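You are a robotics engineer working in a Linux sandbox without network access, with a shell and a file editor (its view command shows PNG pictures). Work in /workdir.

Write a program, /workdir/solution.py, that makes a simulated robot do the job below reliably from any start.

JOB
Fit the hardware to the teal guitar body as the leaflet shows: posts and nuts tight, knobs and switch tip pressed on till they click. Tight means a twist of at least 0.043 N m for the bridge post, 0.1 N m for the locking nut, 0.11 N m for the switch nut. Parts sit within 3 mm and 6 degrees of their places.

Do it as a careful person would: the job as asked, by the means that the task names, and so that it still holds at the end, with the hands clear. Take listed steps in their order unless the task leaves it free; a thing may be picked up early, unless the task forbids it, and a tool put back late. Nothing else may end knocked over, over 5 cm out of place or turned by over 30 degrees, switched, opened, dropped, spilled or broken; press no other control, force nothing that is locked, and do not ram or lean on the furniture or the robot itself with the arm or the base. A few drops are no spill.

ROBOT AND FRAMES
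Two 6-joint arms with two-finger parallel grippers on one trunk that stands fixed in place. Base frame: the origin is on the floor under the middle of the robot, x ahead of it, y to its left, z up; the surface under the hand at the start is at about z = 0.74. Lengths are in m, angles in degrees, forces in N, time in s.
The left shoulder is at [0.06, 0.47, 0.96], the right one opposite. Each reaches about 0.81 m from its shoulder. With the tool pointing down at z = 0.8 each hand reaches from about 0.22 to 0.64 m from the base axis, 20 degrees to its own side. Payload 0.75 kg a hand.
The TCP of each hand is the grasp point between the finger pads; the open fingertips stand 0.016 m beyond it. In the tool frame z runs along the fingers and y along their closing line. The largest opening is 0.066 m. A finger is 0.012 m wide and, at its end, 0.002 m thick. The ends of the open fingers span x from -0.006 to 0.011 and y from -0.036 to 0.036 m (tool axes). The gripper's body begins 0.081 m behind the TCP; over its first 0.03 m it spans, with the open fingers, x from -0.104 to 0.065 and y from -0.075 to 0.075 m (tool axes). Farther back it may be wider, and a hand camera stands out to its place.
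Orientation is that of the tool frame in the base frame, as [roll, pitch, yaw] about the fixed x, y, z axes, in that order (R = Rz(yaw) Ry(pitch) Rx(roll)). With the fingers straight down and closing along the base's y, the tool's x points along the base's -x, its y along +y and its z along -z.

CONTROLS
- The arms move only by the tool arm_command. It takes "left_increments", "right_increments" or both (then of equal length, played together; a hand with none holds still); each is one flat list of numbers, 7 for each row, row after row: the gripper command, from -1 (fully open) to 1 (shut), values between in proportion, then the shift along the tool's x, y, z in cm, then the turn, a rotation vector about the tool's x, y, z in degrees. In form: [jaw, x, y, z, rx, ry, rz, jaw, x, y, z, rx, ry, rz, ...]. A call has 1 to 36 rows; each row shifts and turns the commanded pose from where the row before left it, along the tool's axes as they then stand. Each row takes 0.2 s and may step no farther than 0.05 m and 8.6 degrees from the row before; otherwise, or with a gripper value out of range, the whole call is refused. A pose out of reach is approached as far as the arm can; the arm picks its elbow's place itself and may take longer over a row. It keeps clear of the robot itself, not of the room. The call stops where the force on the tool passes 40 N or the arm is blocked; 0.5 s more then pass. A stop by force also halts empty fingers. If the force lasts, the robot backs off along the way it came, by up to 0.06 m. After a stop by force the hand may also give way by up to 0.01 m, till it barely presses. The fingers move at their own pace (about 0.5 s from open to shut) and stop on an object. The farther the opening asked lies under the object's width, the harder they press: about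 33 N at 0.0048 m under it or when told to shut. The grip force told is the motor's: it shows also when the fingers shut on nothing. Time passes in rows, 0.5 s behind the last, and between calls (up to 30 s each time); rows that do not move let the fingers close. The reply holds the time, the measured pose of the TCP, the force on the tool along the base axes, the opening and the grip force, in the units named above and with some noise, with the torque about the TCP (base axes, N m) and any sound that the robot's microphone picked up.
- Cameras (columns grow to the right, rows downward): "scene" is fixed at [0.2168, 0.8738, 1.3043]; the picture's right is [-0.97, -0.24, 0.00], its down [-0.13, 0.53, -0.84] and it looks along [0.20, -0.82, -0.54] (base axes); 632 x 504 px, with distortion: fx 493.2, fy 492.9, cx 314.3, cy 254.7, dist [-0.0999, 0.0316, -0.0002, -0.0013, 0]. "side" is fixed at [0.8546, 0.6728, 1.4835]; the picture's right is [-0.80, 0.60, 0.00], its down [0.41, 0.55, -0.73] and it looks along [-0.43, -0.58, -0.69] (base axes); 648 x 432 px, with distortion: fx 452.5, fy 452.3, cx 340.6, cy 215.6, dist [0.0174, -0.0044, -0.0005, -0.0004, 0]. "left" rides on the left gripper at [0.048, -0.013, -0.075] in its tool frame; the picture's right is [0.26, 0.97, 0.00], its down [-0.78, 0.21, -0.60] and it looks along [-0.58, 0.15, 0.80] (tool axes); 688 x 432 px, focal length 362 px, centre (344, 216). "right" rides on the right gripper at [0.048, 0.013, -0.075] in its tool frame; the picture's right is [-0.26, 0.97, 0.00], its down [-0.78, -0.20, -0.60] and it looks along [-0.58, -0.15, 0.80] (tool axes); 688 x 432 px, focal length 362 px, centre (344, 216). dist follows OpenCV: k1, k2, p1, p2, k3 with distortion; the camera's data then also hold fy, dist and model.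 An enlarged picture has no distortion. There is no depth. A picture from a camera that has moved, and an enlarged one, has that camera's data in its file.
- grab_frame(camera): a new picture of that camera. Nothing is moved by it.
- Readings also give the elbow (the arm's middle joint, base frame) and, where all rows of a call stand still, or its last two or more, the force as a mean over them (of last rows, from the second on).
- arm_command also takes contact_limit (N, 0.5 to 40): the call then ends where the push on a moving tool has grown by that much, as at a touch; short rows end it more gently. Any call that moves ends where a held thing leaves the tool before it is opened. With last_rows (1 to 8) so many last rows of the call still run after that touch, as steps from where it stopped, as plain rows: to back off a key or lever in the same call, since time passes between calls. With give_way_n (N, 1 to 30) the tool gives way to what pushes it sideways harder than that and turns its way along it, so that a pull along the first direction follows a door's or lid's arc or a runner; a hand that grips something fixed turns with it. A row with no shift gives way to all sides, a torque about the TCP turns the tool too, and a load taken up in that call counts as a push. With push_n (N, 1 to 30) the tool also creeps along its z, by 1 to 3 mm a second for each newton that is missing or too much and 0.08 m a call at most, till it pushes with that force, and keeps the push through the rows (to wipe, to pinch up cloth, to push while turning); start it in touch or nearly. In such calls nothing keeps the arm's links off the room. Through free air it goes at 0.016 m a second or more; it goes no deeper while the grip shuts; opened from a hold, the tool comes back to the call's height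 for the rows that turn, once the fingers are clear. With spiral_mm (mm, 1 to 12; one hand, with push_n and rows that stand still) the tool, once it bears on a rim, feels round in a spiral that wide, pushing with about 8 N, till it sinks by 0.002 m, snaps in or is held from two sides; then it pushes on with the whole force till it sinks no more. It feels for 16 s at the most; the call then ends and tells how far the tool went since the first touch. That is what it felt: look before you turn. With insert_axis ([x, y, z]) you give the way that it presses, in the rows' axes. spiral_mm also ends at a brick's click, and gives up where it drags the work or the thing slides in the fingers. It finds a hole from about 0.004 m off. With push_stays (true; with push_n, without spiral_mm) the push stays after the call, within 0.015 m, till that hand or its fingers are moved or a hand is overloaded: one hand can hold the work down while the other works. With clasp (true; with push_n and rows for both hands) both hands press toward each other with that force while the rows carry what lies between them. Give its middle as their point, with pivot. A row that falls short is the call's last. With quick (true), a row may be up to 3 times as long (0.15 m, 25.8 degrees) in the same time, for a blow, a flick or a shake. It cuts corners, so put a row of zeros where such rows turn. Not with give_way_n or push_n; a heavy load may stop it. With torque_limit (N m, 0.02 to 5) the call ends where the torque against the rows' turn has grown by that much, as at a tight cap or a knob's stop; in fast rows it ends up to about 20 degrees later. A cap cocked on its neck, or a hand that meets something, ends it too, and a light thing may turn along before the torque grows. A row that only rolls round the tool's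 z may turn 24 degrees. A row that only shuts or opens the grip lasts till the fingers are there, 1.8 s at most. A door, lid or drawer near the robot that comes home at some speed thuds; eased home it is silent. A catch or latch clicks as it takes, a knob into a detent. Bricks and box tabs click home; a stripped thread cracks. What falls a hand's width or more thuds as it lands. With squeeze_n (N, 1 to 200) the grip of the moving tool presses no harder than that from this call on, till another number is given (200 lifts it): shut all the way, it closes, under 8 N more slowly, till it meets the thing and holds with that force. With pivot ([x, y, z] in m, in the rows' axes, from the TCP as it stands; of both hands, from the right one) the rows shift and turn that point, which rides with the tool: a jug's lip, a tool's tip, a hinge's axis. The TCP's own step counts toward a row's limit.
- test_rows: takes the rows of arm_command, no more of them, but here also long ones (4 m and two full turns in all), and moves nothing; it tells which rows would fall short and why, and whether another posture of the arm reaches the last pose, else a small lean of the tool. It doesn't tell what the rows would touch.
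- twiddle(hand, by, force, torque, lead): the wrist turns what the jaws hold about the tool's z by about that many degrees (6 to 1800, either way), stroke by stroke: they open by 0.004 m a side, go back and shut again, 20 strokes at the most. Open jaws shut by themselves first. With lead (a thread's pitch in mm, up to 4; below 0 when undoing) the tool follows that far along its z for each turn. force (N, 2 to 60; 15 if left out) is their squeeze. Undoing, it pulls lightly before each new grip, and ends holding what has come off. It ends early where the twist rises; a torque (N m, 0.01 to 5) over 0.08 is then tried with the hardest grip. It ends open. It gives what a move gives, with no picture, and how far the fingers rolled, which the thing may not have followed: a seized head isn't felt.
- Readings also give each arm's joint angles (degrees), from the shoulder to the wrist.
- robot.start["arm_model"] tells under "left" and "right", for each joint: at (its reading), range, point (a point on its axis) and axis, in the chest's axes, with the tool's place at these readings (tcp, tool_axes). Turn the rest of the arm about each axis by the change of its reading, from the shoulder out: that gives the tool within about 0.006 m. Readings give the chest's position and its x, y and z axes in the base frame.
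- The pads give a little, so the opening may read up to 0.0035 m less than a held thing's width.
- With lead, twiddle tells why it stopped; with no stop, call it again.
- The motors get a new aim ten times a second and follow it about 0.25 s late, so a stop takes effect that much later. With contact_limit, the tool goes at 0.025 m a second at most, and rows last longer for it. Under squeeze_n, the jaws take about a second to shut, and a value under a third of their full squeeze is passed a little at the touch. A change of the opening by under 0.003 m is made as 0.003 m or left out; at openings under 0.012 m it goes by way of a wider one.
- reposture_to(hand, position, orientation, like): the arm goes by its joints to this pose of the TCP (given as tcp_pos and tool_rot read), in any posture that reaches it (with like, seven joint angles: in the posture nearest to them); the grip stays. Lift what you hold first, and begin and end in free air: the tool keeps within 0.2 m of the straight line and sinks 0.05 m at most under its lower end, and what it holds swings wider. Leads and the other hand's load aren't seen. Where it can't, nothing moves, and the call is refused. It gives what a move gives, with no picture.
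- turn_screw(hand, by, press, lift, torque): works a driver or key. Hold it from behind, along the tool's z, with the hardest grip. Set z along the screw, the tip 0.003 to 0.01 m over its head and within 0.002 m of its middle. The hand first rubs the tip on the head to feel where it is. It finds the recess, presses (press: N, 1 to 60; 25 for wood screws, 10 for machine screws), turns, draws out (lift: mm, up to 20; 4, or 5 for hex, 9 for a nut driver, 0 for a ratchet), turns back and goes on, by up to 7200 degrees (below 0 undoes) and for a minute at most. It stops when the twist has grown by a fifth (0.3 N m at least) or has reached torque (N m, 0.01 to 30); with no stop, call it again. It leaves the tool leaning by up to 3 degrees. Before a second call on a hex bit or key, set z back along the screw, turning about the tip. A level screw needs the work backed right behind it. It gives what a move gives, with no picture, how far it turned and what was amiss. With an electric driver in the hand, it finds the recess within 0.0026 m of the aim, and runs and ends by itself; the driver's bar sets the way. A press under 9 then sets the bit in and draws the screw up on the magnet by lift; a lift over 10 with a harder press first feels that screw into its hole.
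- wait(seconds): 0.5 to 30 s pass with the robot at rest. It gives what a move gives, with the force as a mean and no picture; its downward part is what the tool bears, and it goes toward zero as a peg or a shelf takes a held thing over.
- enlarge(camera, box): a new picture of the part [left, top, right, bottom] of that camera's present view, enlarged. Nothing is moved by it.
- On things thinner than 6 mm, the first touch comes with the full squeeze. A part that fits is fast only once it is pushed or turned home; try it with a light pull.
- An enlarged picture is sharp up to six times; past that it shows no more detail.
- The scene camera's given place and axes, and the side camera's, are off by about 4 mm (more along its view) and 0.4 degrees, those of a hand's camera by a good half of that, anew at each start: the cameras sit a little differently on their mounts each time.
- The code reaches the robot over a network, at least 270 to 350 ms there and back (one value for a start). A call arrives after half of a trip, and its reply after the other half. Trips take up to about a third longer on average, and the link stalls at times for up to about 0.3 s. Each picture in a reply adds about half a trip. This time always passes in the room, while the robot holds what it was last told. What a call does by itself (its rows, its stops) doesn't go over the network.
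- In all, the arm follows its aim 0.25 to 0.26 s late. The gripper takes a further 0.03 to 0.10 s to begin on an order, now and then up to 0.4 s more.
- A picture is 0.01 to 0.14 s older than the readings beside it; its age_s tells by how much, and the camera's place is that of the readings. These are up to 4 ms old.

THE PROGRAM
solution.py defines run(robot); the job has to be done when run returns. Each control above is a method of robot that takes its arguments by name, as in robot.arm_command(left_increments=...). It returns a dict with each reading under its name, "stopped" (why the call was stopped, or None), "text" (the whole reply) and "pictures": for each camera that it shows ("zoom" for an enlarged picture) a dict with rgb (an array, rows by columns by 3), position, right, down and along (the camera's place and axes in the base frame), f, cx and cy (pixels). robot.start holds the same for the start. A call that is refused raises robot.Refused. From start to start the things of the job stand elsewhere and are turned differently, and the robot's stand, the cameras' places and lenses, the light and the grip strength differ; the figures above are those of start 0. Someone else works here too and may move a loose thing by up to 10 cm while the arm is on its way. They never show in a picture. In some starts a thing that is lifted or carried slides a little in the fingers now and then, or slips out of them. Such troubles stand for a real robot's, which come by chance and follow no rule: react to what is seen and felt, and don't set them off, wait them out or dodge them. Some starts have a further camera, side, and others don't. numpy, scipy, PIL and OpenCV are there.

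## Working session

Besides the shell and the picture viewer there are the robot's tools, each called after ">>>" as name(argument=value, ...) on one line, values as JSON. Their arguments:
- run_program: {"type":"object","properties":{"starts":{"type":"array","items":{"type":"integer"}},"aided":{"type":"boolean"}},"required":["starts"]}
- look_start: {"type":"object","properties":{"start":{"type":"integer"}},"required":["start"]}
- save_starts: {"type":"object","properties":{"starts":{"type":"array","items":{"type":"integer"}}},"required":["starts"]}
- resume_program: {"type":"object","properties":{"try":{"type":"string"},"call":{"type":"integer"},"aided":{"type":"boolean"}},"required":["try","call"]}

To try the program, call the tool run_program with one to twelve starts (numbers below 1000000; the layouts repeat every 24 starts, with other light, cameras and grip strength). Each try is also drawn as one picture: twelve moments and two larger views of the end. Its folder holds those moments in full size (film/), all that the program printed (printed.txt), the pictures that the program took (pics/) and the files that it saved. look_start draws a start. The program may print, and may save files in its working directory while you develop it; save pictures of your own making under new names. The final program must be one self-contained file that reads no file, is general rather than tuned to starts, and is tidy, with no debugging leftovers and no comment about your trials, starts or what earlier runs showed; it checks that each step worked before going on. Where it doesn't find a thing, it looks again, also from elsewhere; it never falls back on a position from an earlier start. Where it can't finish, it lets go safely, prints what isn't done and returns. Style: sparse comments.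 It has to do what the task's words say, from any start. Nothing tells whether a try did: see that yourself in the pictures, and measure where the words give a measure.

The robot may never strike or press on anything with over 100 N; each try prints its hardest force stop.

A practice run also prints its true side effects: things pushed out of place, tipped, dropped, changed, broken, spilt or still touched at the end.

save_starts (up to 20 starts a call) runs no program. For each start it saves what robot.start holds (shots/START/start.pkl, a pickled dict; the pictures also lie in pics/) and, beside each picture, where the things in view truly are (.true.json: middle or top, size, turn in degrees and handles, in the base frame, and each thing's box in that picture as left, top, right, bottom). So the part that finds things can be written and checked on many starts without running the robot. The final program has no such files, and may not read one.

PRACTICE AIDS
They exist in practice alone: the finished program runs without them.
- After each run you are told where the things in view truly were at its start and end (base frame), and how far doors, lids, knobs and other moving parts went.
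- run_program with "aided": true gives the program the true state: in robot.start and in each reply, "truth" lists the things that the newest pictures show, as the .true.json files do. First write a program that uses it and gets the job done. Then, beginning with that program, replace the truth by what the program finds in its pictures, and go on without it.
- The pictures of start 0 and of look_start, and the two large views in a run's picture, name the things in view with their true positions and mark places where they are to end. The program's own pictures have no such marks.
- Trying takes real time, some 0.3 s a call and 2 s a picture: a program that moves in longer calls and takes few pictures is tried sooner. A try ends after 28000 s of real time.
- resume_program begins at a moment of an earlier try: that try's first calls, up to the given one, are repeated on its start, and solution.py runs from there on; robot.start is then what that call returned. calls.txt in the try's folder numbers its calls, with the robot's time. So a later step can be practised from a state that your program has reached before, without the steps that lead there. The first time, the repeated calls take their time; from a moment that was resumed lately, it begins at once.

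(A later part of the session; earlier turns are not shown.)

```bash
cd /workdir; cat src/p3_models.py src/p5_world.py
```

```text
# ---------------------------------------------------------------- shapes

PAD = np.array([3.3, 0, 16.4]) * MM


def blade(depth):
    """Corners of a finger's section at a depth from its end, in mm, for the finger on the tool's +y side."""
    return [(x, y, 16.4 - depth) for x in (-1.8 - 0.355 * depth, 8.3 + 0.19 * depth) for y in (0.09 * depth, 1.5 + 0.47 * depth)]


def both_fingers(points, opening):
    return [np.array(points) * MM * (1, side, 1) + (0, side * opening / 2, 0) for side in (-1, 1)]


def finger_hulls(opening):
    knuckle = [(x, y, z) for x, z in ((16, -28), (25, -40), (29, -46), (29, -56), (-24, -50), (0, -62)) for y in (4.5, 28)]
    return both_fingers(blade(-0.4) + blade(66), opening - 0.5 * MM) + both_fingers(knuckle, opening)


def box(x, y, z, step):
    axes = [np.linspace(a, b, 2 + int((b - a) / step)) for a, b in (x, y, z)]
    points = np.array(list(itertools.product(*axes)))
    return points[((points == points.min(0)) | (points == points.max(0))).any(1)]


FINGERTIP = np.vstack([resample(np.array(blade(d))[[0, 1, 3, 2]], 2.8)[0] for d in (0, 2, 5, 8, 12, 16, 21, 26)] + [blade(0)])
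FINGER = np.vstack([blade(d) for d in range(0, 67, 11)] + [box((-24, 29), (5, 28), (-56, -46), 14), [(25, 16, -40)]])
HAND = MM * np.vstack([box((-25, 25), (-76, 76), (-105, -79), 16), box((-104, -25), (-25, 25), (-140, -97), 16),
                       box((-22, 22), (-34, 34), (-24, 1), 15) @ about(1, rad(-37)).T + (48, 0, -75),
                       box((-30, 30), (-35, 35), (-230, -130), 30)])

POST = Turned([(0, 0), (1.8, 0), (2.7, 1.3), (2.7, 8), (7.9, 8), (7.9, 12), (2, 12), (2, 20.4), (1, 22), (0, 22)], (2, 7))
SPACER = Turned([(4.2, 0), (7, 0), (7, 7.6), (6.6, 8), (4.2, 8), (3.5, 7.3), (3.5, 0.7)])
NUT = Turned([(4.2, 0), (7.9, 0), (7.9, 8.8), (7, 10.8), (0, 12), (0, 8), (3.3, 8), (3.3, 0.8)])
KNOB = Turned([(4.2, 0), (12.4, 0), (12.4, 10.4), (11.5, 13.1), (7.6, 14), (0, 14), (0, 9), (3.3, 9), (3.3, 0.8)])
TIP = Turned([(2.9, 0), (4.5, 0), (4.5, 8.7), (4.85, 13), (3.5, 15.8), (0, 16.6), (0, 8), (2.1, 8), (2.1, 0.8)], (3,))
WASHER = Turned([(6.5, 0), (17, 0), (17, 1.5), (16.7, 1.8), (6.8, 1.8), (6.4, 1.4)])
WASHER.cloud += UP * 2 * MM  # a thin part that the fingers must stay well above
SWITCH_NUT = Turned([(7.1, 0), (9.5, 0), (9.5, 5.7), (9.2, 6), (7.1, 6), (6.35, 5.3), (6.35, 0.7)])
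TAILPIECE = Plate(oblong(0, 0, 11, 100.6, 18, 9), oblong(0, 0, 11, 59.4, 16.2, 3), tiers=[oblong(0, 0, 15, 54.4, 11.1, 1.5)],
                  holes=[circle(x, 0, 11, 3.7) for x in (-41, 41)], dots=[circle(10.35 * i - 25.9, 6, 9, 1.5)[:, [0, 2, 1]] for i in range(6)])
BRIDGE = Plate(oblong(0, 0, 9, 86.6, 13.7, 6.85), oblong(0, 0, 9, 62.6, 8.8, 0.01),
               *[oblong(10.4 * i - 26, 2.1 - 2.1 * (i % 3), 12, 8.6, 2.8, 0.3) for i in range(6)], holes=[circle(x, 0, 9, 2.6) for x in (-37, 37)])
PICKUP = Plate(oblong(0, 0, 25.2, 70, 38, 3), *[circle(10.2 * i - 25.5, y, 26, 2.3) for i in range(6) for y in (-9, 9)],
               tiers=[oblong(0, 0, 26, 68.4, 36.4, 2.5)])
RING = Plate(oblong(0, 0, 8, 89, 46, 3), oblong(0, 0, 8, 72, 40.2, 3.5), windows=[oblong(0, 0, 7.3, 70.7, 38.9, 3.2)], glance=0.1)
GUARD_OUTLINE = 1.008 * np.array([
    (63.6, -4.9), (63.1, 2.3), (61.9, 9.7), (60.6, 14.5), (58.9, 17.9), (56.1, 19), (52.5, 19.7), (44, 20.6), (24.4, 21.5),
    (4.3, 21.9), (-17.6, 21.9), (-31.3, 21.6), (-44, 20.9), (-53.3, 19.8), (-56.9, 18.9), (-58.9, 17.8), (-60.2, 13.4),
    (-59.7, 7.9), (-58.3, 3.7), (-56.1, -0.3), (-53.7, -3.4), (-49.1, -7.8), (-44.4, -11.1), (-36.7, -14.3), (-30.3, -16),
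    (-18.6, -18.1), (-2, -20.2), (22.5, -22.6), (38.9, -24.2), (46.1, -24.3), (53.4, -23), (57.2, -21.2), (61, -17.4),
    (62.7, -13.7), (63.5, -9.4)])
GUARD = Plate(level(GUARD_OUTLINE, 3), holes=[circle(-46, 4.3, 3, 2.5), circle(46, -4.3, 3, 2.5)], glance=0.1)
STAND = [Flat(oblong(0, 0, -10, 92, 48, 0.5)), *[Flat(oblong(x, 0, 0, 8, 36, 0.5)) for x in (-35, 35)]]

BUSHING = Turned([(3.25, 0), (5.75, 0), (5.75, 2.5), (5.3, 3), (4.3, 3), (3.25, 1.8)], (0,))
STUD = Turned([(0, 0), (2.9, 0), (2.9, 23.8), (2, 25), (0, 25)])
SHAFT = Turned([(0, 2.5), (3, 2.5), (3, 11.3), (2, 13), (0, 13)], (2,))
HEXAGON = Flat(circle(0, 0, 2.5, 6.25, 6))
POT = Group((SHAFT, (0, 0, 0)), (HEXAGON, (0, 0, 0)))
GUARD_PIN = Turned([(0, 0), (5, 0), (5, 8), (2, 8), (2, 13.5), (1.05, 15.2), (0, 15.2)], (4,))
SWITCH = Turned([(0, 0), (6, 0), (6, 4.4), (5, 5.5), (5, 7), (1.8, 7), (1.8, 19.8), (1, 21), (0, 21)], (5, 6))
CAVITY = Drawn(oblong(0, 0, 0, 71, 39.2, 3.1))
SOCKET = Turned([(3.5, 0), (6, 0), (6, 9.8), (5.8, 10), (4.2, 10), (3.5, 9.3)])

# The body's own frame lies on its top between the bushings, with y toward its tail.
BODY_OUTLINE = level([
    (-113, 153), (-128, 140), (-144, 116), (-150, 97), (-153, 80), (-153, 50), (-146, 21), (-134, -7), (-114, -36), (-105, -57),
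    (-103, -78), (-106, -104), (-118, -146), (-121, -166), (-121, -183), (-116, -195), (-108, -204), (-101, -206), (-91, -206),
    (-71, -194), (-54, -195), (-42, -204), (-35, -220), (-30, -243), (26, -243), (57, -253), (77, -253), (94, -248), (103, -241),
    (112, -230), (117, -217), (118, -202), (113, -176), (93, -126), (91, -115), (92, -98), (97, -77), (102, -67), (133, -21),
    (147, 11), (151, 29), (152, 60), (149, 77), (140, 98), (131, 112), (116, 125), (97, 136), (72, 144), (-8, 159), (-45, 165),
    (-72, 165), (-97, 160)], 0) + (1.2, -0.6, 0)
BODY_DEPTH = 49 * MM
BUSHINGS = [(37, 0, 0), (-37, 0, 0)]
STUDS = [(41, 44, 0), (-41, 44, 0)]
POTS = [(-74, 126, 0), (-110, 88, 0), (-118, 37, 0), (-98, -11, 0)]
GUARD_PINS = [(-70, -62, 0), (-78, -154, 0)]
CAVITIES = [(0, -46, 0), (0, -144, 0)]
SWITCHES = [(76, -209, 0)]
HOLLOWS = [*[oblong(x, y, -11, 71, 39, 3) for x, y, z in CAVITIES], oblong(0, -211, -16, 58, 72, 3)]
FIXTURES = [(shape, at) for shape, places in ((BUSHING, BUSHINGS), (STUD, STUDS), (POT, POTS), (GUARD_PIN, GUARD_PINS),
                                              (CAVITY, CAVITIES), (SWITCH, SWITCHES)) for at in places]
BODY = Group((Drawn(BODY_OUTLINE), (0, 0, 0)), *[(CAVITY, at) for at in CAVITIES], *[(BUSHING, at) for at in BUSHINGS],
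             *[(HEXAGON, at) for at in POTS])

# The mat's own frame lies on its top under the washer's stand.
MAT_OUTLINE = oblong(0, 56, 0, 290, 170, 0.1)
MAT_DEPTH = 10 * MM
SOCKETS = [(-58, 0, 0), (-116, 0, 0)]
MAT = Drawn(MAT_OUTLINE, circle(0, 0, 9.8, 17), circle(58, 0, 14, 9.3), *[circle(x, y, 10, 6) for x, y, z in SOCKETS])
MAT_STANDS = [(Flat(circle(0, 0, 8, r), tiers=[circle(0, 0, top, 5)]), (x, 0, 0)) for x, r, top in ((0, 11, 10), (58, 9, 12))]
MAT_SOLIDS = [*[(SOCKET, at) for at in SOCKETS], *MAT_STANDS, (Flat(circle(0, 0, 8, 2)), (116, 0, 0)),
              *[(Flat(circle(0, 0, 7, 3)), (x, y, 0)) for x in (0, 58) for y in (56, 112)]]
MAT_MARKS = [*[(SOCKET, at) for at in SOCKETS], (WASHER, (0, 0, 8)), (SWITCH_NUT, (58, 0, 8))]
CRADLE_PEG = Flat(circle(0, 0, -16, 7))
BODY_SOLIDS = [*[(shape, at) for shape, at in FIXTURES if isinstance(shape, Turned)], *[(s, at) for s in (SHAFT, HEXAGON) for at in POTS],
               *[(CRADLE_PEG, at) for at in ((0, 162, 0), (-110, 162, 0), (91, 146, 0), (-131, -22, 0), (70, -256, 0))]]


# ---------------------------------------------------------------- plan views

class Chart:
    """A grid on a level over the bench; rows run along x and columns along y."""

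    def __init__(self, z, cell, low=(0.1, -0.9), high=(0.9, 0.752)):
        self.z, self.cell, self.low = z, cell, np.array(low)
        self.shape = tuple(np.round((np.array(high) - low) / cell).astype(int))

    def point(self, index):
        xy = self.low + np.asarray(index) * self.cell
        return np.concatenate([xy, np.full_like(xy[..., :1], self.z)], -1)

    def index(self, X):
        cells = np.round((np.asarray(X)[..., :2] - self.low) / self.cell).astype(int)
        return np.clip(cells[..., 0], 0, self.shape[0] - 1), np.clip(cells[..., 1], 0, self.shape[1] - 1)

    def inside(self, curve, margin=0.):
        corners = [np.stack(self.index(curve)[::-1], 1).astype(np.int32)]
        mask = cv2.fillPoly(np.zeros(self.shape, np.uint8), corners, 1)
        return cv2.polylines(mask, corners, True, int(margin >= 0), 1 + int(2 * abs(margin) / self.cell)) > 0

    def warp(self, picture, image):
        K = np.array([[picture.f, 0, picture.c[0]], [0, picture.f, picture.c[1]], [0, 0, 1]])
        frame = np.c_[(0, self.cell, 0), (self.cell, 0, 0), self.point((0, 0)) - picture.pose.p]
        return cv2.warpPerspective(image, K @ picture.pose.R.T @ frame, self.shape[::-1], flags=cv2.INTER_LINEAR | cv2.WARP_INVERSE_MAP)

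    def steepness(self, picture):
        """For each cell the cosine of the angle that the picture sees it under, or 0."""
        x, y = (self.low[k] + np.arange(self.shape[k], dtype=np.float32) * self.cell - picture.pose.p[k] for k in (0, 1))
        x, y, z = x[:, None], y[None], self.z - picture.pose.p[2]
        ahead = x * picture.pose.axis[0] + y * picture.pose.axis[1] + z * picture.pose.axis[2] > 0
        return np.float32(max(-z, 0) / np.sqrt(x * x + y * y + z * z) * ahead * (self.warp(picture, picture.free() * 255) > 250))

    def gather(self, pictures):
        """Sums up the edges that the pictures show on this level."""
        total, weights = np.zeros((*self.shape, 3), np.float32), np.full(self.shape, 0.01, np.float32)
        for picture in pictures:
            weight = cv2.erode(self.steepness(picture), np.ones((5, 5))) ** 6
            if weight.max() > 0.01:
                small = picture.shrunk(self.cell / 1.5 / MM)
                tensor = gradients(cv2.GaussianBlur(self.warp(small, small.rgb), (0, 0), 0.5))
                total += tensor * (weight / (tensor[..., 0] + tensor[..., 2] + 30))[..., None]
                weights += weight
        self.tensor = total / weights[..., None]
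        return self

    def seek(self, shape, z, count, turns=1):
        """The best level poses for a shape with that many equal turns, from the gathered edges."""
        points, tangents = shape.edges(UP, 2.5 * self.cell)
        reach = int(norm(points, axis=1).max() / self.cell) + 2
        maps = [edge_strength(self.tensor, np.cos(a), np.sin(a)) for a in np.arange(12) * np.pi / 12]
        clutter = cv2.blur(np.mean(maps, 0).astype(np.float32), (9, 9))
        maps = [np.pad(np.float32(m - clutter), reach) for m in maps]
        best, yaws = np.zeros((2, *self.shape), np.float32)
        for yaw in np.arange(0, 2 * np.pi / turns, 1.6 / reach):
            total, R = np.zeros(self.shape, np.float32), about(2, yaw)
            kinds = np.round(-bearing(tangents @ R.T) / 15).astype(int) % 12
            for k, (i, j, _) in zip(kinds, np.round(points @ R.T / self.cell).astype(int) + reach):
                total += maps[k][i:i + self.shape[0], j:j + self.shape[1]]
            yaws[total > best] = yaw
            best = np.maximum(best, total)
        return [Pose((*self.point(at)[:2], z), about(2, yaws[at])) for at in peaks(best, reach // 3)[:count]]


def peaks(score, radius, least=0.):
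    found = np.argwhere((score >= cv2.dilate(score, disc(radius))) & (score > least))
    return sorted(map(tuple, found), key=lambda at: -score[at])


def disc(radius):
    return cv2.getStructuringElement(cv2.MORPH_ELLIPSE, (2 * int(radius) + 1,) * 2)


def best_views(pictures, X, count):
    shown = [p for p in pictures if p.sees(X)]
    return sorted(shown, key=lambda p: norm(p.pose.p - X) + norm((p.pose.p - X)[:2]))[:count]


# ---------------------------------------------------------------- the room

def tint(rgb):
    """Two hue coordinates and the brightness, all logarithmic."""
    logs = np.log(cv2.blur(rgb, (3, 3)) + np.float32(8))
    return cv2.transform(logs, np.array([[1, -1, 0], [0, 1, -1], [0.33, 0.33, 0.33]]))


def bare_masks(pictures, body, mat):
    """For each picture of one camera, the pixels that show the body, the mat or the main colour of a stretch of bench."""
    chart, table = Chart(0, 4 * MM), body.p[2] - BODY_DEPTH
    x, y, _ = np.moveaxis(chart.point(np.dstack(np.indices(chart.shape))) - body.p, 2, 0)
    outline = body @ (BODY_OUTLINE * MM)
    on_body, on_mat = chart.inside(outline), chart.inside(mat @ (MAT_OUTLINE * MM), 0.008)
    stretches = [(chart.inside(outline, 0.06) & ~chart.inside(outline, 0.03), x < 1, 0.12),
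                 ((abs(x) < 0.15) & (abs(y - 0.5) < 0.08), y > 0.37, 0.07), ((abs(x) < 0.2) & (y < -0.78), y < -0.65, 0.15)]
    pixels = np.dstack(np.indices(pictures[0].rgb.shape[:2])[::-1, ::2, ::2])
    views = [(tint(p.rgb)[::2, ::2], p.free()[::2, ::2] > 0, chart.index(p.on_level(pixels, table))) for p in pictures]
    usual = [np.median(np.vstack([c[free & sample[at]] for c, free, at in views] + [[(9, 9, 9)]]), 0) for sample, _, _ in stretches]
    for picture, (colour, free, at) in zip(pictures, views):
        bare = on_body[chart.index(picture.on_level(pixels, body.p[2]))] | on_mat[at]
        for (_, stretch, leeway), c in zip(stretches, usual):
            bare |= stretch[at] & (norm((colour - c)[..., :2], axis=2) < leeway) & (abs(colour[..., 2] - c[2] + 0.25) < 0.65)
        mask = cv2.morphologyEx(cv2.morphologyEx(np.uint8(free & bare) * 255, cv2.MORPH_OPEN, disc(2)), cv2.MORPH_CLOSE, disc(2))
        yield cv2.resize(mask, picture.rgb.shape[1::-1])


def carve(pictures, body, mat):
    """Heights of whatever stands about: a place is clear from where the bench can be seen through it."""
    table = body.p[2] - BODY_DEPTH
    groups = [[p for p in pictures if p.arm is arm] for arm in dict.fromkeys(p.arm for p in pictures)]
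    masks = [pair for group in groups for pair in zip(group, bare_masks(group, body, mat))]
    chart = Chart(0, 4 * MM)
    heights = np.full(chart.shape, 1.1, np.float32)
    for chart.z in table + np.array([220, 190, 160, 135, 115, 100, 85, 70, 55, 40, 28, 16, 0]) * MM:
        votes = sum((chart.warp(p, mask) > 200) * (chart.steepness(p) > 0.35) for p, mask in masks)
        heights[votes >= 2] = chart.z
    bare = cv2.morphologyEx(np.uint8(heights < table + MM), cv2.MORPH_OPEN, disc(4))
    rows = bare.argmax(0)[bare.any(0)]
    front = int(np.percentile(rows, 30))
    heights[:front + 3] = table
    return cv2.morphologyEx(heights, cv2.MORPH_OPEN, disc(2)), chart.point((front, 0))[0]


class World:
    """What stands on the bench, as maps of heights: floor holds what things can lie on, ground all that stays put."""

    def __init__(self, bot, body, mat, pictures):
        self.bot, self.parts, self.stand, self.body_checked, self.chart = bot, [], None, False, Chart(0, MM)
        self.hull, self.front = carve(pictures, body, mat)
        self.build(body, mat)

    def support(self, X):
        return max(float(self.floor[self.chart.index(X)]), self.table)

    def clear_away(self, shape, pose):
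        """Takes a thing that is known by its shape out of the unknown obstacles."""
        self.hull[Chart(0, 4 * MM).inside(footprint(shape, pose), 0.014)] = 0

    def stamp(self, heights, points):
        np.maximum.at(heights, self.chart.index(points), np.float32(points[:, 2]))

    def build(self, body, mat):
        self.body, self.mat, self.table = body, mat, body.p[2] - BODY_DEPTH
        chart, outline = self.chart, body @ (BODY_OUTLINE * MM)
        self.floor = np.full(chart.shape, self.table, np.float32)
        self.floor[:chart.index((self.front + 0.01, 0))[0]] -= 0.1
        self.floor[:, chart.index(mat @ (0, 0.145, 0))[1]:] -= 2 * MM
        self.floor[chart.inside(outline, 0.014)] = self.table + 7 * MM
        self.floor[chart.inside(mat @ (MAT_OUTLINE * MM))] = mat.p[2]
        for shape, at in MAT_STANDS:
            self.floor[chart.inside(mat @ ((shape.curves[0] + at) * MM))] = mat.p[2] + 8 * MM
        self.floor[chart.inside(outline)] = body.p[2]
        for hollow in HOLLOWS:
            self.floor[chart.inside(body @ (hollow * MM))] = body.p[2] + hollow[0, 2] * MM
        clutter = cv2.resize(self.hull, chart.shape[::-1], interpolation=cv2.INTER_NEAREST)
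        clutter[chart.inside(outline, 0.015) | chart.inside(mat @ (MAT_OUTLINE * MM))] = 0
        self.ground = np.maximum(np.maximum(clutter, self.floor), np.float32(self.table))
        for pose, things in ((body, BODY_SOLIDS), (mat, MAT_SOLIDS)):
            for shape, at in things:
                self.stamp(self.ground, pose @ (shape.cloud + np.array(at) * MM))
        for shape in STAND if self.stand else ():
            self.stamp(self.ground, self.stand @ shape.cloud)
        self.ground[:chart.index((0.19, 0))[0]] = self.table + 0.03
        for arm in self.bot.arms:
            self.ground[chart.inside(circle(*arm.shoulder, 0.11))] = arm.shoulder[2] + 0.04

    def obstacles(self, without=None):
        heights = self.ground.copy()
        for part in self.parts:
            if part is not without and part.pose is not None:
                self.stamp(heights, part.pose @ part.kind.shape.cloud)
        return Obstacles(self.chart, heights)


def footprint(shape, pose):
    return cv2.convexHull(np.float32(pose @ shape.corners)[:, :2].copy())[:, 0]


class Obstacles:
    def __init__(self, chart, heights):
        self.chart = chart
        self.close, self.near = cv2.dilate(heights, disc(1)), cv2.dilate(heights, disc(3))
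        self.wide = cv2.dilate(heights, np.ones((15, 15), np.uint8))
        self.far = cv2.dilate(heights, np.ones((45, 45), np.uint8))

    def gap(self, heights, poses, points):
        """For each pose, the least height of these points over a map."""
        X = np.float32(points) @ np.float32(flip(poses.R)) + np.float32(poses.p)[:, None]
        return (X[..., 2] - heights[self.chart.index(X)]).min(1)

    def hand_gap(self, poses, opening, load=()):
        """The least height of the whole hand and its load over things, with a wide berth."""
        points = np.vstack([HAND, *both_fingers(FINGER, opening), *load])
        return self.gap(self.far, poses, points)

    def berth(self, path, points):
        """By how much points that ride along a path keep clearer than they must: at first as at its ends, then widely."""
        X = points @ flip(path.R) + path.p[:, None]
        gaps, wide_gaps = (X[..., 2] - heights[self.chart.index(X)] for heights in (self.wide, self.far))
        gone = norm((X - X[[0, -1], None])[..., :2], axis=-1)
        needed = np.minimum(np.where(gone < 0.03, gaps[[0, -1], None] + 0.3 * gone, 1).min(0), 8 * MM)
        return min((gaps - needed).min() + 2 * MM, (wide_gaps - 0.023)[gone.min(0) > 0.07].min(initial=1) / 30)

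    def hides(self, X, eye):
        along = X[..., None, :] + unit(eye - X)[..., None, :] * np.array([0.022, 0.035, 0.05, 0.07, 0.1])[:, None]
        return (along[..., 2] < self.near[self.chart.index(along)]).any(-1)
```

```bash
cd /workdir; sed -n 358,396p src/p1_core.py; cat src/p6_motion.py src/p7_find.py
```

```text
            aims[:, joints] = np.stack(np.meshgrid(*[steps] * len(joints)), -1).reshape(-1, len(joints))
            dq = aims @ follow.T
            dq[:, :3] = lead + aims - np.clip(lead + aims, down, up)
            doubt = (aims - dq[:, :3]) / (up - down) * (0.3 + 1.2 * (dq[:, :3] != 0))
            best = aims[(np.sum(((dq @ J.T - shift) @ weight) ** 2, 1) + np.sum(doubt ** 2 * (0.5, 4, 1.5), 1)).argmin()]
        if best.any():
            before, aim = self.q, self.inverse(Pose(self.forward(self.aim + follow @ best).p, self.forward(self.aim).R))
            require(not self.play(np.linspace(self.aim, aim, 3 + int(norm(shift) / (3 * MM)))[1:])['stopped'], 'the hand was stopped')
            self.learn(before, gain)

    def grip(self, opening, **options):
        return self.play([opening, self.aim], **options)

    def look(self, at=None, half=0., at_load=False):
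        """A picture from the hand camera, enlarged to half a height of half round the point at."""
        if at is None:
            data = self.bot.call('grab_frame', camera=self.side)['pictures'][self.side]
        else:
            c = (self.tool() @ self.eye()).inv @ at
            c[2] = max(c[2], 0.03)
            h = np.clip(half * 362 / c[2], 36, 215)
            w = h * 688 / 432
            u, v = np.clip(344 + 362 * c[0] / c[2], w, 688 - w), np.clip(216 + 362 * c[1] / c[2], h, 432 - h)
            box = [float(x) for x in (u - w, v - h, u + w, v + h)]
            data = self.bot.call('enlarge', camera=self.side, box=box)['pictures']['zoom']
        self.q = self.inverse(camera_pose(data) @ self.lens.inv)
        picture = Picture(data['rgb'], data['f'], (data['cx'] - 0.5, data['cy'] - 0.5), None)
        picture.arm, picture.q, picture.opening, picture.fingers = self, self.q.copy(), self.opening, self.masks(not at_load)
        return self.place_picture(picture)

    def place_picture(self, picture):
        picture.tool = self.tool(picture.q)
        picture.pose = picture.tool @ self.eye()
        return picture

    def masks(self, load=True):
        """Corners of what stands in the camera's view, in its frame."""
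        return [self.eye().inv @ corners for corners in finger_hulls(self.opening) + self.load() * load]



# ---------------------------------------------------------------- getting about

PARK = rad([5, -10, 95, 0, 85, 0])


def lifted(arm, q, height):
    return q - np.eye(6)[1] * height / norm((arm.tool(q).p - arm.shoulder)[:2])


def drawn_in(q):
    return np.r_[q[0], PARK[1:5], q[5]]


def travel(arm, goal, obstacles, opening=None):
    """Goes to joint angles by the lowest way that keeps a wide berth, setting the jaws meanwhile."""
    for other in arm.bot.arms:
        if other is not arm and abs(other.q - PARK).max() > 0.1 and goal is not PARK:
            travel(other, PARK, obstacles)
    tips = np.vstack([*both_fingers(FINGER[:8], max(arm.opening, opening or 0)), *arm.load()])
    points = np.vstack([HAND, *both_fingers(FINGER, max(arm.opening, opening or 0)), *arm.load()])
    ends = list(zip((arm.q, goal), obstacles.gap(obstacles.far, arm.tool(np.array([arm.q, goal])), tips)))
    ways = [[lifted(arm, q, np.clip(h - gap, 0, 0.25)) for q, gap in ends] for h in (0.03, 0.045, 0.06, 0.08, 0.11, 0.15, 0.2)]
    ways += [[a, drawn_in(a), drawn_in(b), b] for a, b in ([arm.q, goal], ways[2], ways[4], ways[6])]
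    best, best_gap = ways[-1], -1
    for way in [[]] + ways:
        stops = np.array([arm.q, *way, goal])
        qs = np.vstack([np.linspace(a, b, 2 + int(deg(abs(b - a).max()) / 1.3)) for a, b in zip(stops, stops[1:])])
        gap = obstacles.berth(arm.tool(qs), points) - (arm.room(stops[1:]).min() < -8)
        if gap > best_gap:
            best, best_gap = way, gap
        if gap > 0:
            break
    arm.bias = 0 * arm.bias
    stops = [q for q, before in zip([*best, goal], [arm.q, *best]) if q is goal or abs(q - before).max() > 0.01 for _ in range(2)]
    if opening:
        stops.insert(2 * (len(stops) > 2), opening)
    require(not arm.move(stops)['stopped'] and abs(arm.q - goal).max() < rad(5), 'the arm was stopped on its way')


def approach(arm, pose, obstacles, opening=None):
    """Travels to a pose from which fine work begins."""
    travel(arm, arm.reach(pose), obstacles, opening)
    arm.reset()


def clear_view(arm):
    if not arm.held and arm.opening < WIDE - 3 * MM:
        above = lifted(arm, arm.q, 0.05)
        arm.move([above, WIDE, above], rest=3)


def line(arm, pose, gain=0.6, step=8 * MM):
    here = arm.tool()
    swing = rotvec(pose.R @ here.R.T)
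    t = np.linspace(0, 1, 3 + int(max(norm(pose.p - here.p) / step, deg(norm(swing)) / 6)))[1:, None]
    qs = arm.reach(Pose(here.p + (pose.p - here.p) * t, turn(swing * t) @ here.R))
    require(not arm.move(qs, gain)['stopped'], 'the arm was stopped')


def in_view(arm, tools, X, margin):
    """Whether the hand camera shows the points X with a margin of so many pixels, from each of the tool's poses."""
    frame = Picture(np.zeros((432, 688, 3), np.uint8), 362, (344, 216), Pose())
    frame.fingers = arm.masks()
    cameras = (tools @ arm.eye()).inv
    room = cv2.distanceTransform(frame.free(), cv2.DIST_L2, 3)
    local = X @ flip(cameras.R) + cameras.p[:, None]
    u, v = np.moveaxis(np.clip(frame.project(local), 0, (687, 431)).astype(int), 2, 0)
    return room[v, u] * local[..., 2] / 362 > margin


def viewpoints(arm, targets, distances, obstacles, rng):
    """Joint angles from which the hand camera looks at one of the targets, drawn at random."""
    n = 2500
    R = hand_axes(rng.uniform(-180, 180, n), rng.uniform(-35, 45, n), rng.uniform(-25, 25, n))
    spot = arm.eye() @ (unit(rng.uniform((-0.2, -0.4, 1), (0.2, 0, 1), (n, 3))) * rng.uniform(*distances, (n, 1)))
    poses = Pose(targets[rng.integers(len(targets), size=n)] - apply(R, spot), R)
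    qs = arm.solve(poses)
    qs = qs[(arm.room(qs) > 8) & (abs(qs[:, 3]) < rad(75)) & (qs[:, 4] > rad(25))][:500]
    return qs[obstacles.hand_gap(arm.tool(qs), arm.opening) > 0.02]


def visit(arm, targets, half, views, distances, obstacles, most=99, stops=99):
    """Shows each target to the hand camera from several sides; at each stop yields those to be looked at."""
    clear_view(arm)
    targets = np.array(targets)
    qs = viewpoints(arm, targets, distances, obstacles, np.random.default_rng(arm.bot.calls))
    eye = (arm.tool(qs) @ arm.eye()).p[:, None]
    rays, far = unit(eye - targets), norm(eye - targets, axis=2)
    worth = in_view(arm, arm.tool(qs), targets, 0.7 * np.array(half)) & ~obstacles.hides(targets, eye)
    worth = worth * np.clip(5 * (rays[..., 2] - 0.6), 0, 1) * np.clip(8 - 5 * far / distances[1], 0, 1)
    count, plan = np.zeros(len(targets)), []
    while len(qs) and len(plan) < stops:
        gain = worth * (count < views) * (worth > 0.4)
        variety = np.min([np.minimum(deg(abs(qs - qs[i])[:, 3:].max(1)) / 90, 1) for i, _ in plan] + [np.ones(len(qs))], 0)
        i = (np.sort(gain)[:, -most:].sum(1) * (0.3 + variety)).argmax()
        chosen = [k for k in np.argsort(count - gain[i]) if gain[i, k]][:most]
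        if not chosen:
            break
        plan.append((i, chosen))
        count[chosen] += 1
        worth[:, chosen] *= np.minimum(angle_between(rays[:, chosen], rays[i, chosen]) / 40, 1)
    while plan:
        i, chosen = plan.pop(np.argmin([abs(qs[i] - arm.q).max() for i, _ in plan]))
        travel(arm, qs[i], obstacles)
        yield chosen


def close_ups(world, targets, half):
    """Enlarged pictures of each target from three sides, taken by the nearer arm."""
    pictures = [[] for _ in targets]
    for arm in world.bot.arms:
        own = [k for k, X in enumerate(targets) if world.bot.nearer(X) is arm]
        for chosen in visit(arm, [targets[k] for k in own], half, 3, (0.16, 0.24), world.obstacles()) if own else ():
            for k in chosen:
                pictures[own[k]].append(arm.look(targets[own[k]], half))
    return pictures


def sweep(arm):
    """Wide pictures of the bench on the arm's side, with the wrist turned many ways."""
    clear_view(arm)
    pictures = []
    for i, y in enumerate(np.arange(0.02, 0.7 if arm.side == 'right' else 0.6, 0.16)):
        for x in (0.29, 0.41, 0.53, 0.67)[::(-1) ** i]:
            target, n = np.array([x, -arm.sign * y, 0.75]), len(pictures)
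            twist, roll = ((-45, 12), (0, -15), (45, 0), (20, 18), (-20, -10))[n % 5]
            R = hand_axes(bearing(target - arm.shoulder), np.arange(-20, 50, 5), roll) @ about(2, rad(twist))
            poses = Pose(target - R @ (arm.eye() @ (unit([0, -0.3, 1]) * (0.26 + 0.04 * ((n + 1) % 3)))), R)
            qs = arm.solve(poses)
            for q in qs[(arm.room(qs) > 11) & (poses.p[:, 2] > 0.88)][:1]:
                arm.move([q], rest=2)
                pictures.append(arm.look())
    arm.move([PARK])
    return pictures


# ---------------------------------------------------------------- finding the parts

def unexplained(world, chart, on_body):
    """Cells of the bench, or of the body, where nothing is known to lie."""
    outline = world.body @ (BODY_OUTLINE * MM)
    free = chart.inside(outline, -4 * MM) if on_body else ~chart.inside(outline, 0.004)
    for part in world.parts:
        if part.pose is not None:
            free &= ~chart.inside(footprint(part.kind.shape, part.pose), 4 * MM)
    free[:chart.index((world.front - 0.015, 0))[0]] = False
    return free


def find_flat(world, kind, pictures, z):
    """The best match for a flat part that lies at height z."""
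    shape = kind.shape
    chart = Chart(z + shape.curves[0][0][2] * MM, 2 * MM, (0.2, -0.8), (0.88, 0.6)).gather(pictures)
    chart.tensor *= unexplained(world, chart, z > world.table + 0.03)[..., None]
    found = [(None, 0.)]
    for pose in chart.seek(Drawn(shape.curves[0]), z, 8, kind.turns):
        views = best_views(pictures, pose.p, 5)
        for shift in (0, -4 * MM, 4 * MM):
            ways = level_freedom(0.004, 0.0004, 3)
            found.append(fit(views, shape, pose + pose.R[:, 0] * shift, ways, (2, 1.4, 1, 0.7, 0.5), 1.5 * MM)[:2])
        if max(match for _, match in found) > 0.5:
            break
    return max(found, key=lambda f: f[1])


def specks(world, pictures, on_body):
    """Places where something small may lie, the clearest first."""
    chart = Chart(world.body.p[2] + 6 * MM if on_body else world.mat.p[2] + 2 * MM, 1.5 * MM).gather(pictures)
    a, b, c = cv2.split(cv2.GaussianBlur(chart.tensor, (0, 0), 3.3))
    tall = cv2.dilate(cv2.morphologyEx(np.uint8(world.hull > world.table + 0.03), cv2.MORPH_OPEN, disc(5)), disc(3))
    free = unexplained(world, chart, on_body)
    if not on_body:
        free &= (cv2.resize(tall, chart.shape[::-1]) == 0) & ~chart.inside(world.body @ (BODY_OUTLINE * MM), 0.018)
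    known = [pose @ (np.array(at) * MM) for pose, things in ((world.mat, MAT_SOLIDS), (world.body, FIXTURES)) for _, at in things]
    found = [chart.point(at) for at in peaks((a + c) / 2 - np.hypot((a - c) / 2, b), 6, 0.1) if free[at]]
    found = [X for X in found if min(norm((X - there)[:2]) for there in known) > 5 * MM]
    return [np.r_[X[:2], world.support(X) + 6 * MM] for X in found]


def lying(shape, tilt, yaw):
    """The pose of a turned shape with its middle over the origin and its lowest point on the origin's level."""
    R = about(2, rad(yaw)) @ about(1, rad(tilt))
    middle = R @ UP * shape.height / 2
    return Pose((-middle[0], -middle[1], -(shape.corners @ R[2]).min()), R)


def any_way(shift, angle):
    return freedom(*[('shift', way, shift) for way in np.eye(3)], *[('turn', way, angle) for way in np.eye(3)])


def guesses(world, kind, pictures, X, reach):
    """The best poses near X for a small part, by the edges that it would explain, the best first."""
    shape, low = kind.shape, min(world.support(X + 0.022 * heading(a)) for a in range(0, 360, 30))
    high = max(world.support(X + 0.012 * heading(a)) for a in range(0, 360, 30))
    uneven = 0 < high - low < 0.015
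    levels = np.linspace(low, high, 6) if uneven else np.unique([low, world.support(X), high])
    steps = np.arange(-reach, reach, 0.6 * MM)
    grid = np.stack(np.meshgrid(X[0] + steps, X[1] + steps, levels), -1).reshape(-1, 3)
    views = []
    for picture in pictures:
        small = picture.shrunk(0.6 * MM / picture.grain(X))
        shifts = np.round(small.project(grid) - small.project(X)).astype(int)
        r = min(abs(shifts).max(), 48)
        views.append((small, r, tuple(np.clip(shifts + r, 0, 2 * r).T[::-1])))
    found = []
    for tilt in sorted({*kind.rests, *(range(0, 181, 15) if uneven else ())}):
        for yaw in np.linspace(0, 360, 1 + int(22 * np.sin(rad(tilt))), endpoint=False):
            pose, total = lying(shape, tilt, yaw), 0
            for small, r, cells in views:
                _, uv, n = outline_in(small, shape, pose + X, 1.5 * MM)
                total = total + scores(small, uv, n, r)[cells] - 0.25 * len(uv)
            found.append((total.max(), pose + grid[total.argmax()]))
    return sorted(found, key=lambda f: -f[0])


def identify(world, kinds, pictures, X, reach=0.015):
    """For each kind its best pose near X, with the length of the edges that this explains and their match."""
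    found = []
    for kind in kinds:
        for _, pose in guesses(world, kind, pictures, X, reach)[:3]:
            middle = pose @ (UP * kind.shape.height / 2)
            pose, match, _ = fit(pictures, kind.shape, pose, any_way(2 * MM, 10), (0.9, 0.6, 0.4, 0.3), MM, middle)
            length = np.mean([p.sees(outline_in(p, kind.shape, pose, MM)[0]).sum() for p in pictures])
            found.append(((match - 0.4) * length, match, kind, pose))
    return sorted(found, key=lambda f: -f[0])


def missing(world, kind=None):
    held = [arm.held for arm in world.bot.arms]
    return [p for p in world.parts if p.pose is None and p not in held and kind in (None, p.kind)]


def examine(world, spots):
    """Takes a close look at these places and assigns the small parts that show there."""
    kinds = list(dict.fromkeys(part.kind for part in missing(world) if part.kind.round))
    found = [f for X, pictures in zip(spots, close_ups(world, spots, 0.027)) if pictures for f in identify(world, kinds, pictures, X)]
    for length, _, kind, pose in sorted(found, key=lambda f: -f[0]):
        middle = pose @ (UP * kind.shape.height / 2)
        if length > 4 and missing(world, kind) and not taken(world, middle, 0.):
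            part = min(missing(world, kind), key=lambda part: 1 if part.last is None else norm(part.middle(part.last) - middle))
            part.pose = pose + UP * max(world.table - (pose @ kind.shape.corners)[:, 2].min(), 0)
            world.clear_away(kind.shape, pose)
    world.build(world.body, world.mat)


def taken(world, X, margin):
    return any(norm(part.middle() - X) < part.kind.shape.radius + margin for part in world.parts if part.pose is not None and part.kind.round)


def hunt(world, pictures, near=None):
    """Seeks all missing parts in wide pictures."""
    for part in missing(world):
        for z in () if part.kind.round else np.array([14 * MM] * (part.kind is GUARDS) + [0, BODY_DEPTH]) + world.table:
            pose, match = find_flat(world, part.kind, pictures, z)
            if match > 0.4:
                part.pose = pose
                world.clear_away(part.kind.shape, pose)
                if abs(z - world.table - 14 * MM) < MM:
                    world.stand = pose
                break
    world.build(world.body, world.mat)
    small = lambda: sum(part.kind.round for part in missing(world))
    spots = specks(world, pictures, False) + specks(world, pictures, True) if small() else []
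    if near is None:
        spots.sort(key=lambda X: not -0.13 < (world.mat.inv @ X)[1] < 0.2 or X[2] > world.table + 0.03)
    else:
        spots = [X for X in spots if norm(X - near) < 0.2]
        spots.sort(key=lambda X: norm(X - near) > 0.12)
    for _ in range(5):
        spots, batch = [X for X in spots if not taken(world, X, 8 * MM)], []
        for X in spots:
            if len(batch) < small() + 2 and all(norm(X - other) > 0.02 for other in batch):
                batch.append(X)
        if not batch or not small():
            break
        examine(world, batch)
        spots = [X for X in spots if min(norm(X - other) for other in batch) > 0.008]


def confirm(world, part):
    """Looks from three sides whether a part still lies about as it last did."""
    shape, middle = part.kind.shape, part.middle(part.last)
    pictures = close_ups(world, [middle], shape.radius + 0.014)[0]
    pose, match, _ = fit(pictures, shape, part.last, any_way(2 * MM, 4), (2, 1.4, 1, 0.7, 0.5, 0.3), MM, middle)
    if max(match, outline_match(pictures, part.kind, pose)) > 0.45:
        part.pose = pose


def outline_match(pictures, kind, pose):
    return 0. if kind.round else fit(pictures, Drawn(kind.shape.curves[0]), pose, level_freedom(0.2 * MM), (0.3,))[1] - 0.05


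def search(world, part):
    """Finds a lost part: where it was last seen, round there, then all over the bench."""
    bot, part.just_seen = world.bot, True
    if part.last is not None:
        X = part.middle(part.last)
        if X[2] < world.support(X) + 0.035:
            confirm(world, part)
        X[2] = world.support(X) + 6 * MM
        if part.pose is None and part.kind.round:
            examine(world, [X])
        if part.pose is None:
            arm, around = bot.nearer(X), [X + 0.08 * heading(a) for a in range(0, 360, 60)] + [X]
            hunt(world, [arm.look() for _ in visit(arm, around, 0.02, 4, (0.22, 0.3), world.obstacles(), stops=8)], X)
    if part.pose is None:
        for arm in bot.arms:
            travel(arm, PARK, world.obstacles())
        hunt(world, sweep(bot.left) + sweep(bot.right))
    require(part.pose is not None, 'the %s is nowhere to be seen' % part.kind.name)


def follow_body(world, arm):
    """Finds the body anew, as it may have been pushed; what lies on it goes along."""
    old = world.body
    targets = old @ (np.array(STUDS + POTS[::3] + GUARD_PINS + SWITCHES) * MM)
    pictures = [arm.look() for _ in visit(arm, targets, 0.04, 2, (0.22, 0.3), world.obstacles(), stops=4)]
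    new = Chart(old.p[2], 4 * MM, old.p[:2] - 0.38, old.p[:2] + 0.38).gather(pictures).seek(BODY, old.p[2], 1)[0]
    new, match, _ = fit(pictures, BODY, new, level_freedom(0.005, 0, 2), (4, 3, 2, 1.4, 1, 0.7, 0.5), 1.5 * MM)
    world.body_checked = True
    if match > 0.3 and norm(new @ old.inv @ targets - targets, axis=1).max() > 3 * MM:
        for part in world.parts:
            if part.pose is not None and world.support(part.middle()) > world.table + 0.03:
                part.pose = new @ old.inv @ part.pose
        world.build(new, world.mat)


def take_bearings(world, prior):
    """Calibrates both arms finely on close-ups of the fixtures."""
    marks = [(0, shape, at) for shape, at in FIXTURES] + [(1, shape, at) for shape, at in MAT_MARKS]
    poses, pictures, sightings = (world.body, world.mat), [], []
    targets = [poses[thing] @ (np.array(at) * MM + UP * 5 * MM) for thing, _, at in marks]
    halves = [0.045 if shape is CAVITY else 0.024 for _, shape, _ in marks]
    for arm in world.bot.arms:
        for chosen in visit(arm, targets, halves, 3, (0.12, 0.19), world.obstacles(), 3, 10):
            for k in chosen:
                (thing, shape, at), picture = marks[k], arm.look(targets[k], halves[k])
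                seen = sighting(picture, shape, at, poses[thing])
                if seen:
                    picture.rgb, picture.levels = None, {}
                    pictures.append(picture)
                    sightings.append((thing, *seen))
    require(len(sightings) > 20, 'the fixtures of the body do not show')
    poses, miss = calibrate_finely(world.bot.arms, pictures, sightings, poses, prior)
    require(miss < MM, 'the cameras do not agree')
    world.build(*poses)


def survey(bot):
    for arm in bot.arms:
        arm.reset()
        arm.move([PARK])
    pictures = sweep(bot.left) + sweep(bot.right)
    prior, top = calibrate_roughly(bot.arms, pictures), BENCH + BODY_DEPTH
    things = [(shape, Chart(z, cell).gather(pictures).seek(shape, z, 1)[0]) for shape, z, cell in ((BODY, top, 4 * MM), (MAT, BENCH + MAT_DEPTH, 3 * MM))]
    world = World(bot, *calibrate_on(bot.arms, pictures, things, top, prior, (5, 4, 3, 2, 1.5, 1, 0.7, 0.5)), pictures)
    take_bearings(world, prior)
    counts = {GUARDS: 1, RINGS: 2, PICKUPS: 2, TAILPIECES: 1, BRIDGES: 1, POSTS: 2, SPACERS: 2, NUTS: 2, KNOBS: 4, TIPS: 1}
    world.parts = [Part(kind) for kind, count in counts.items() for _ in range(count)]
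    world.parts += [Part(kind, world.mat @ Pose(np.array(at) * MM)) for kind, (_, at) in zip((WASHERS, SWITCH_NUTS), MAT_MARKS[2:])]
    hunt(world, [picture.arm.place_picture(picture) for picture in pictures])
    return world
```

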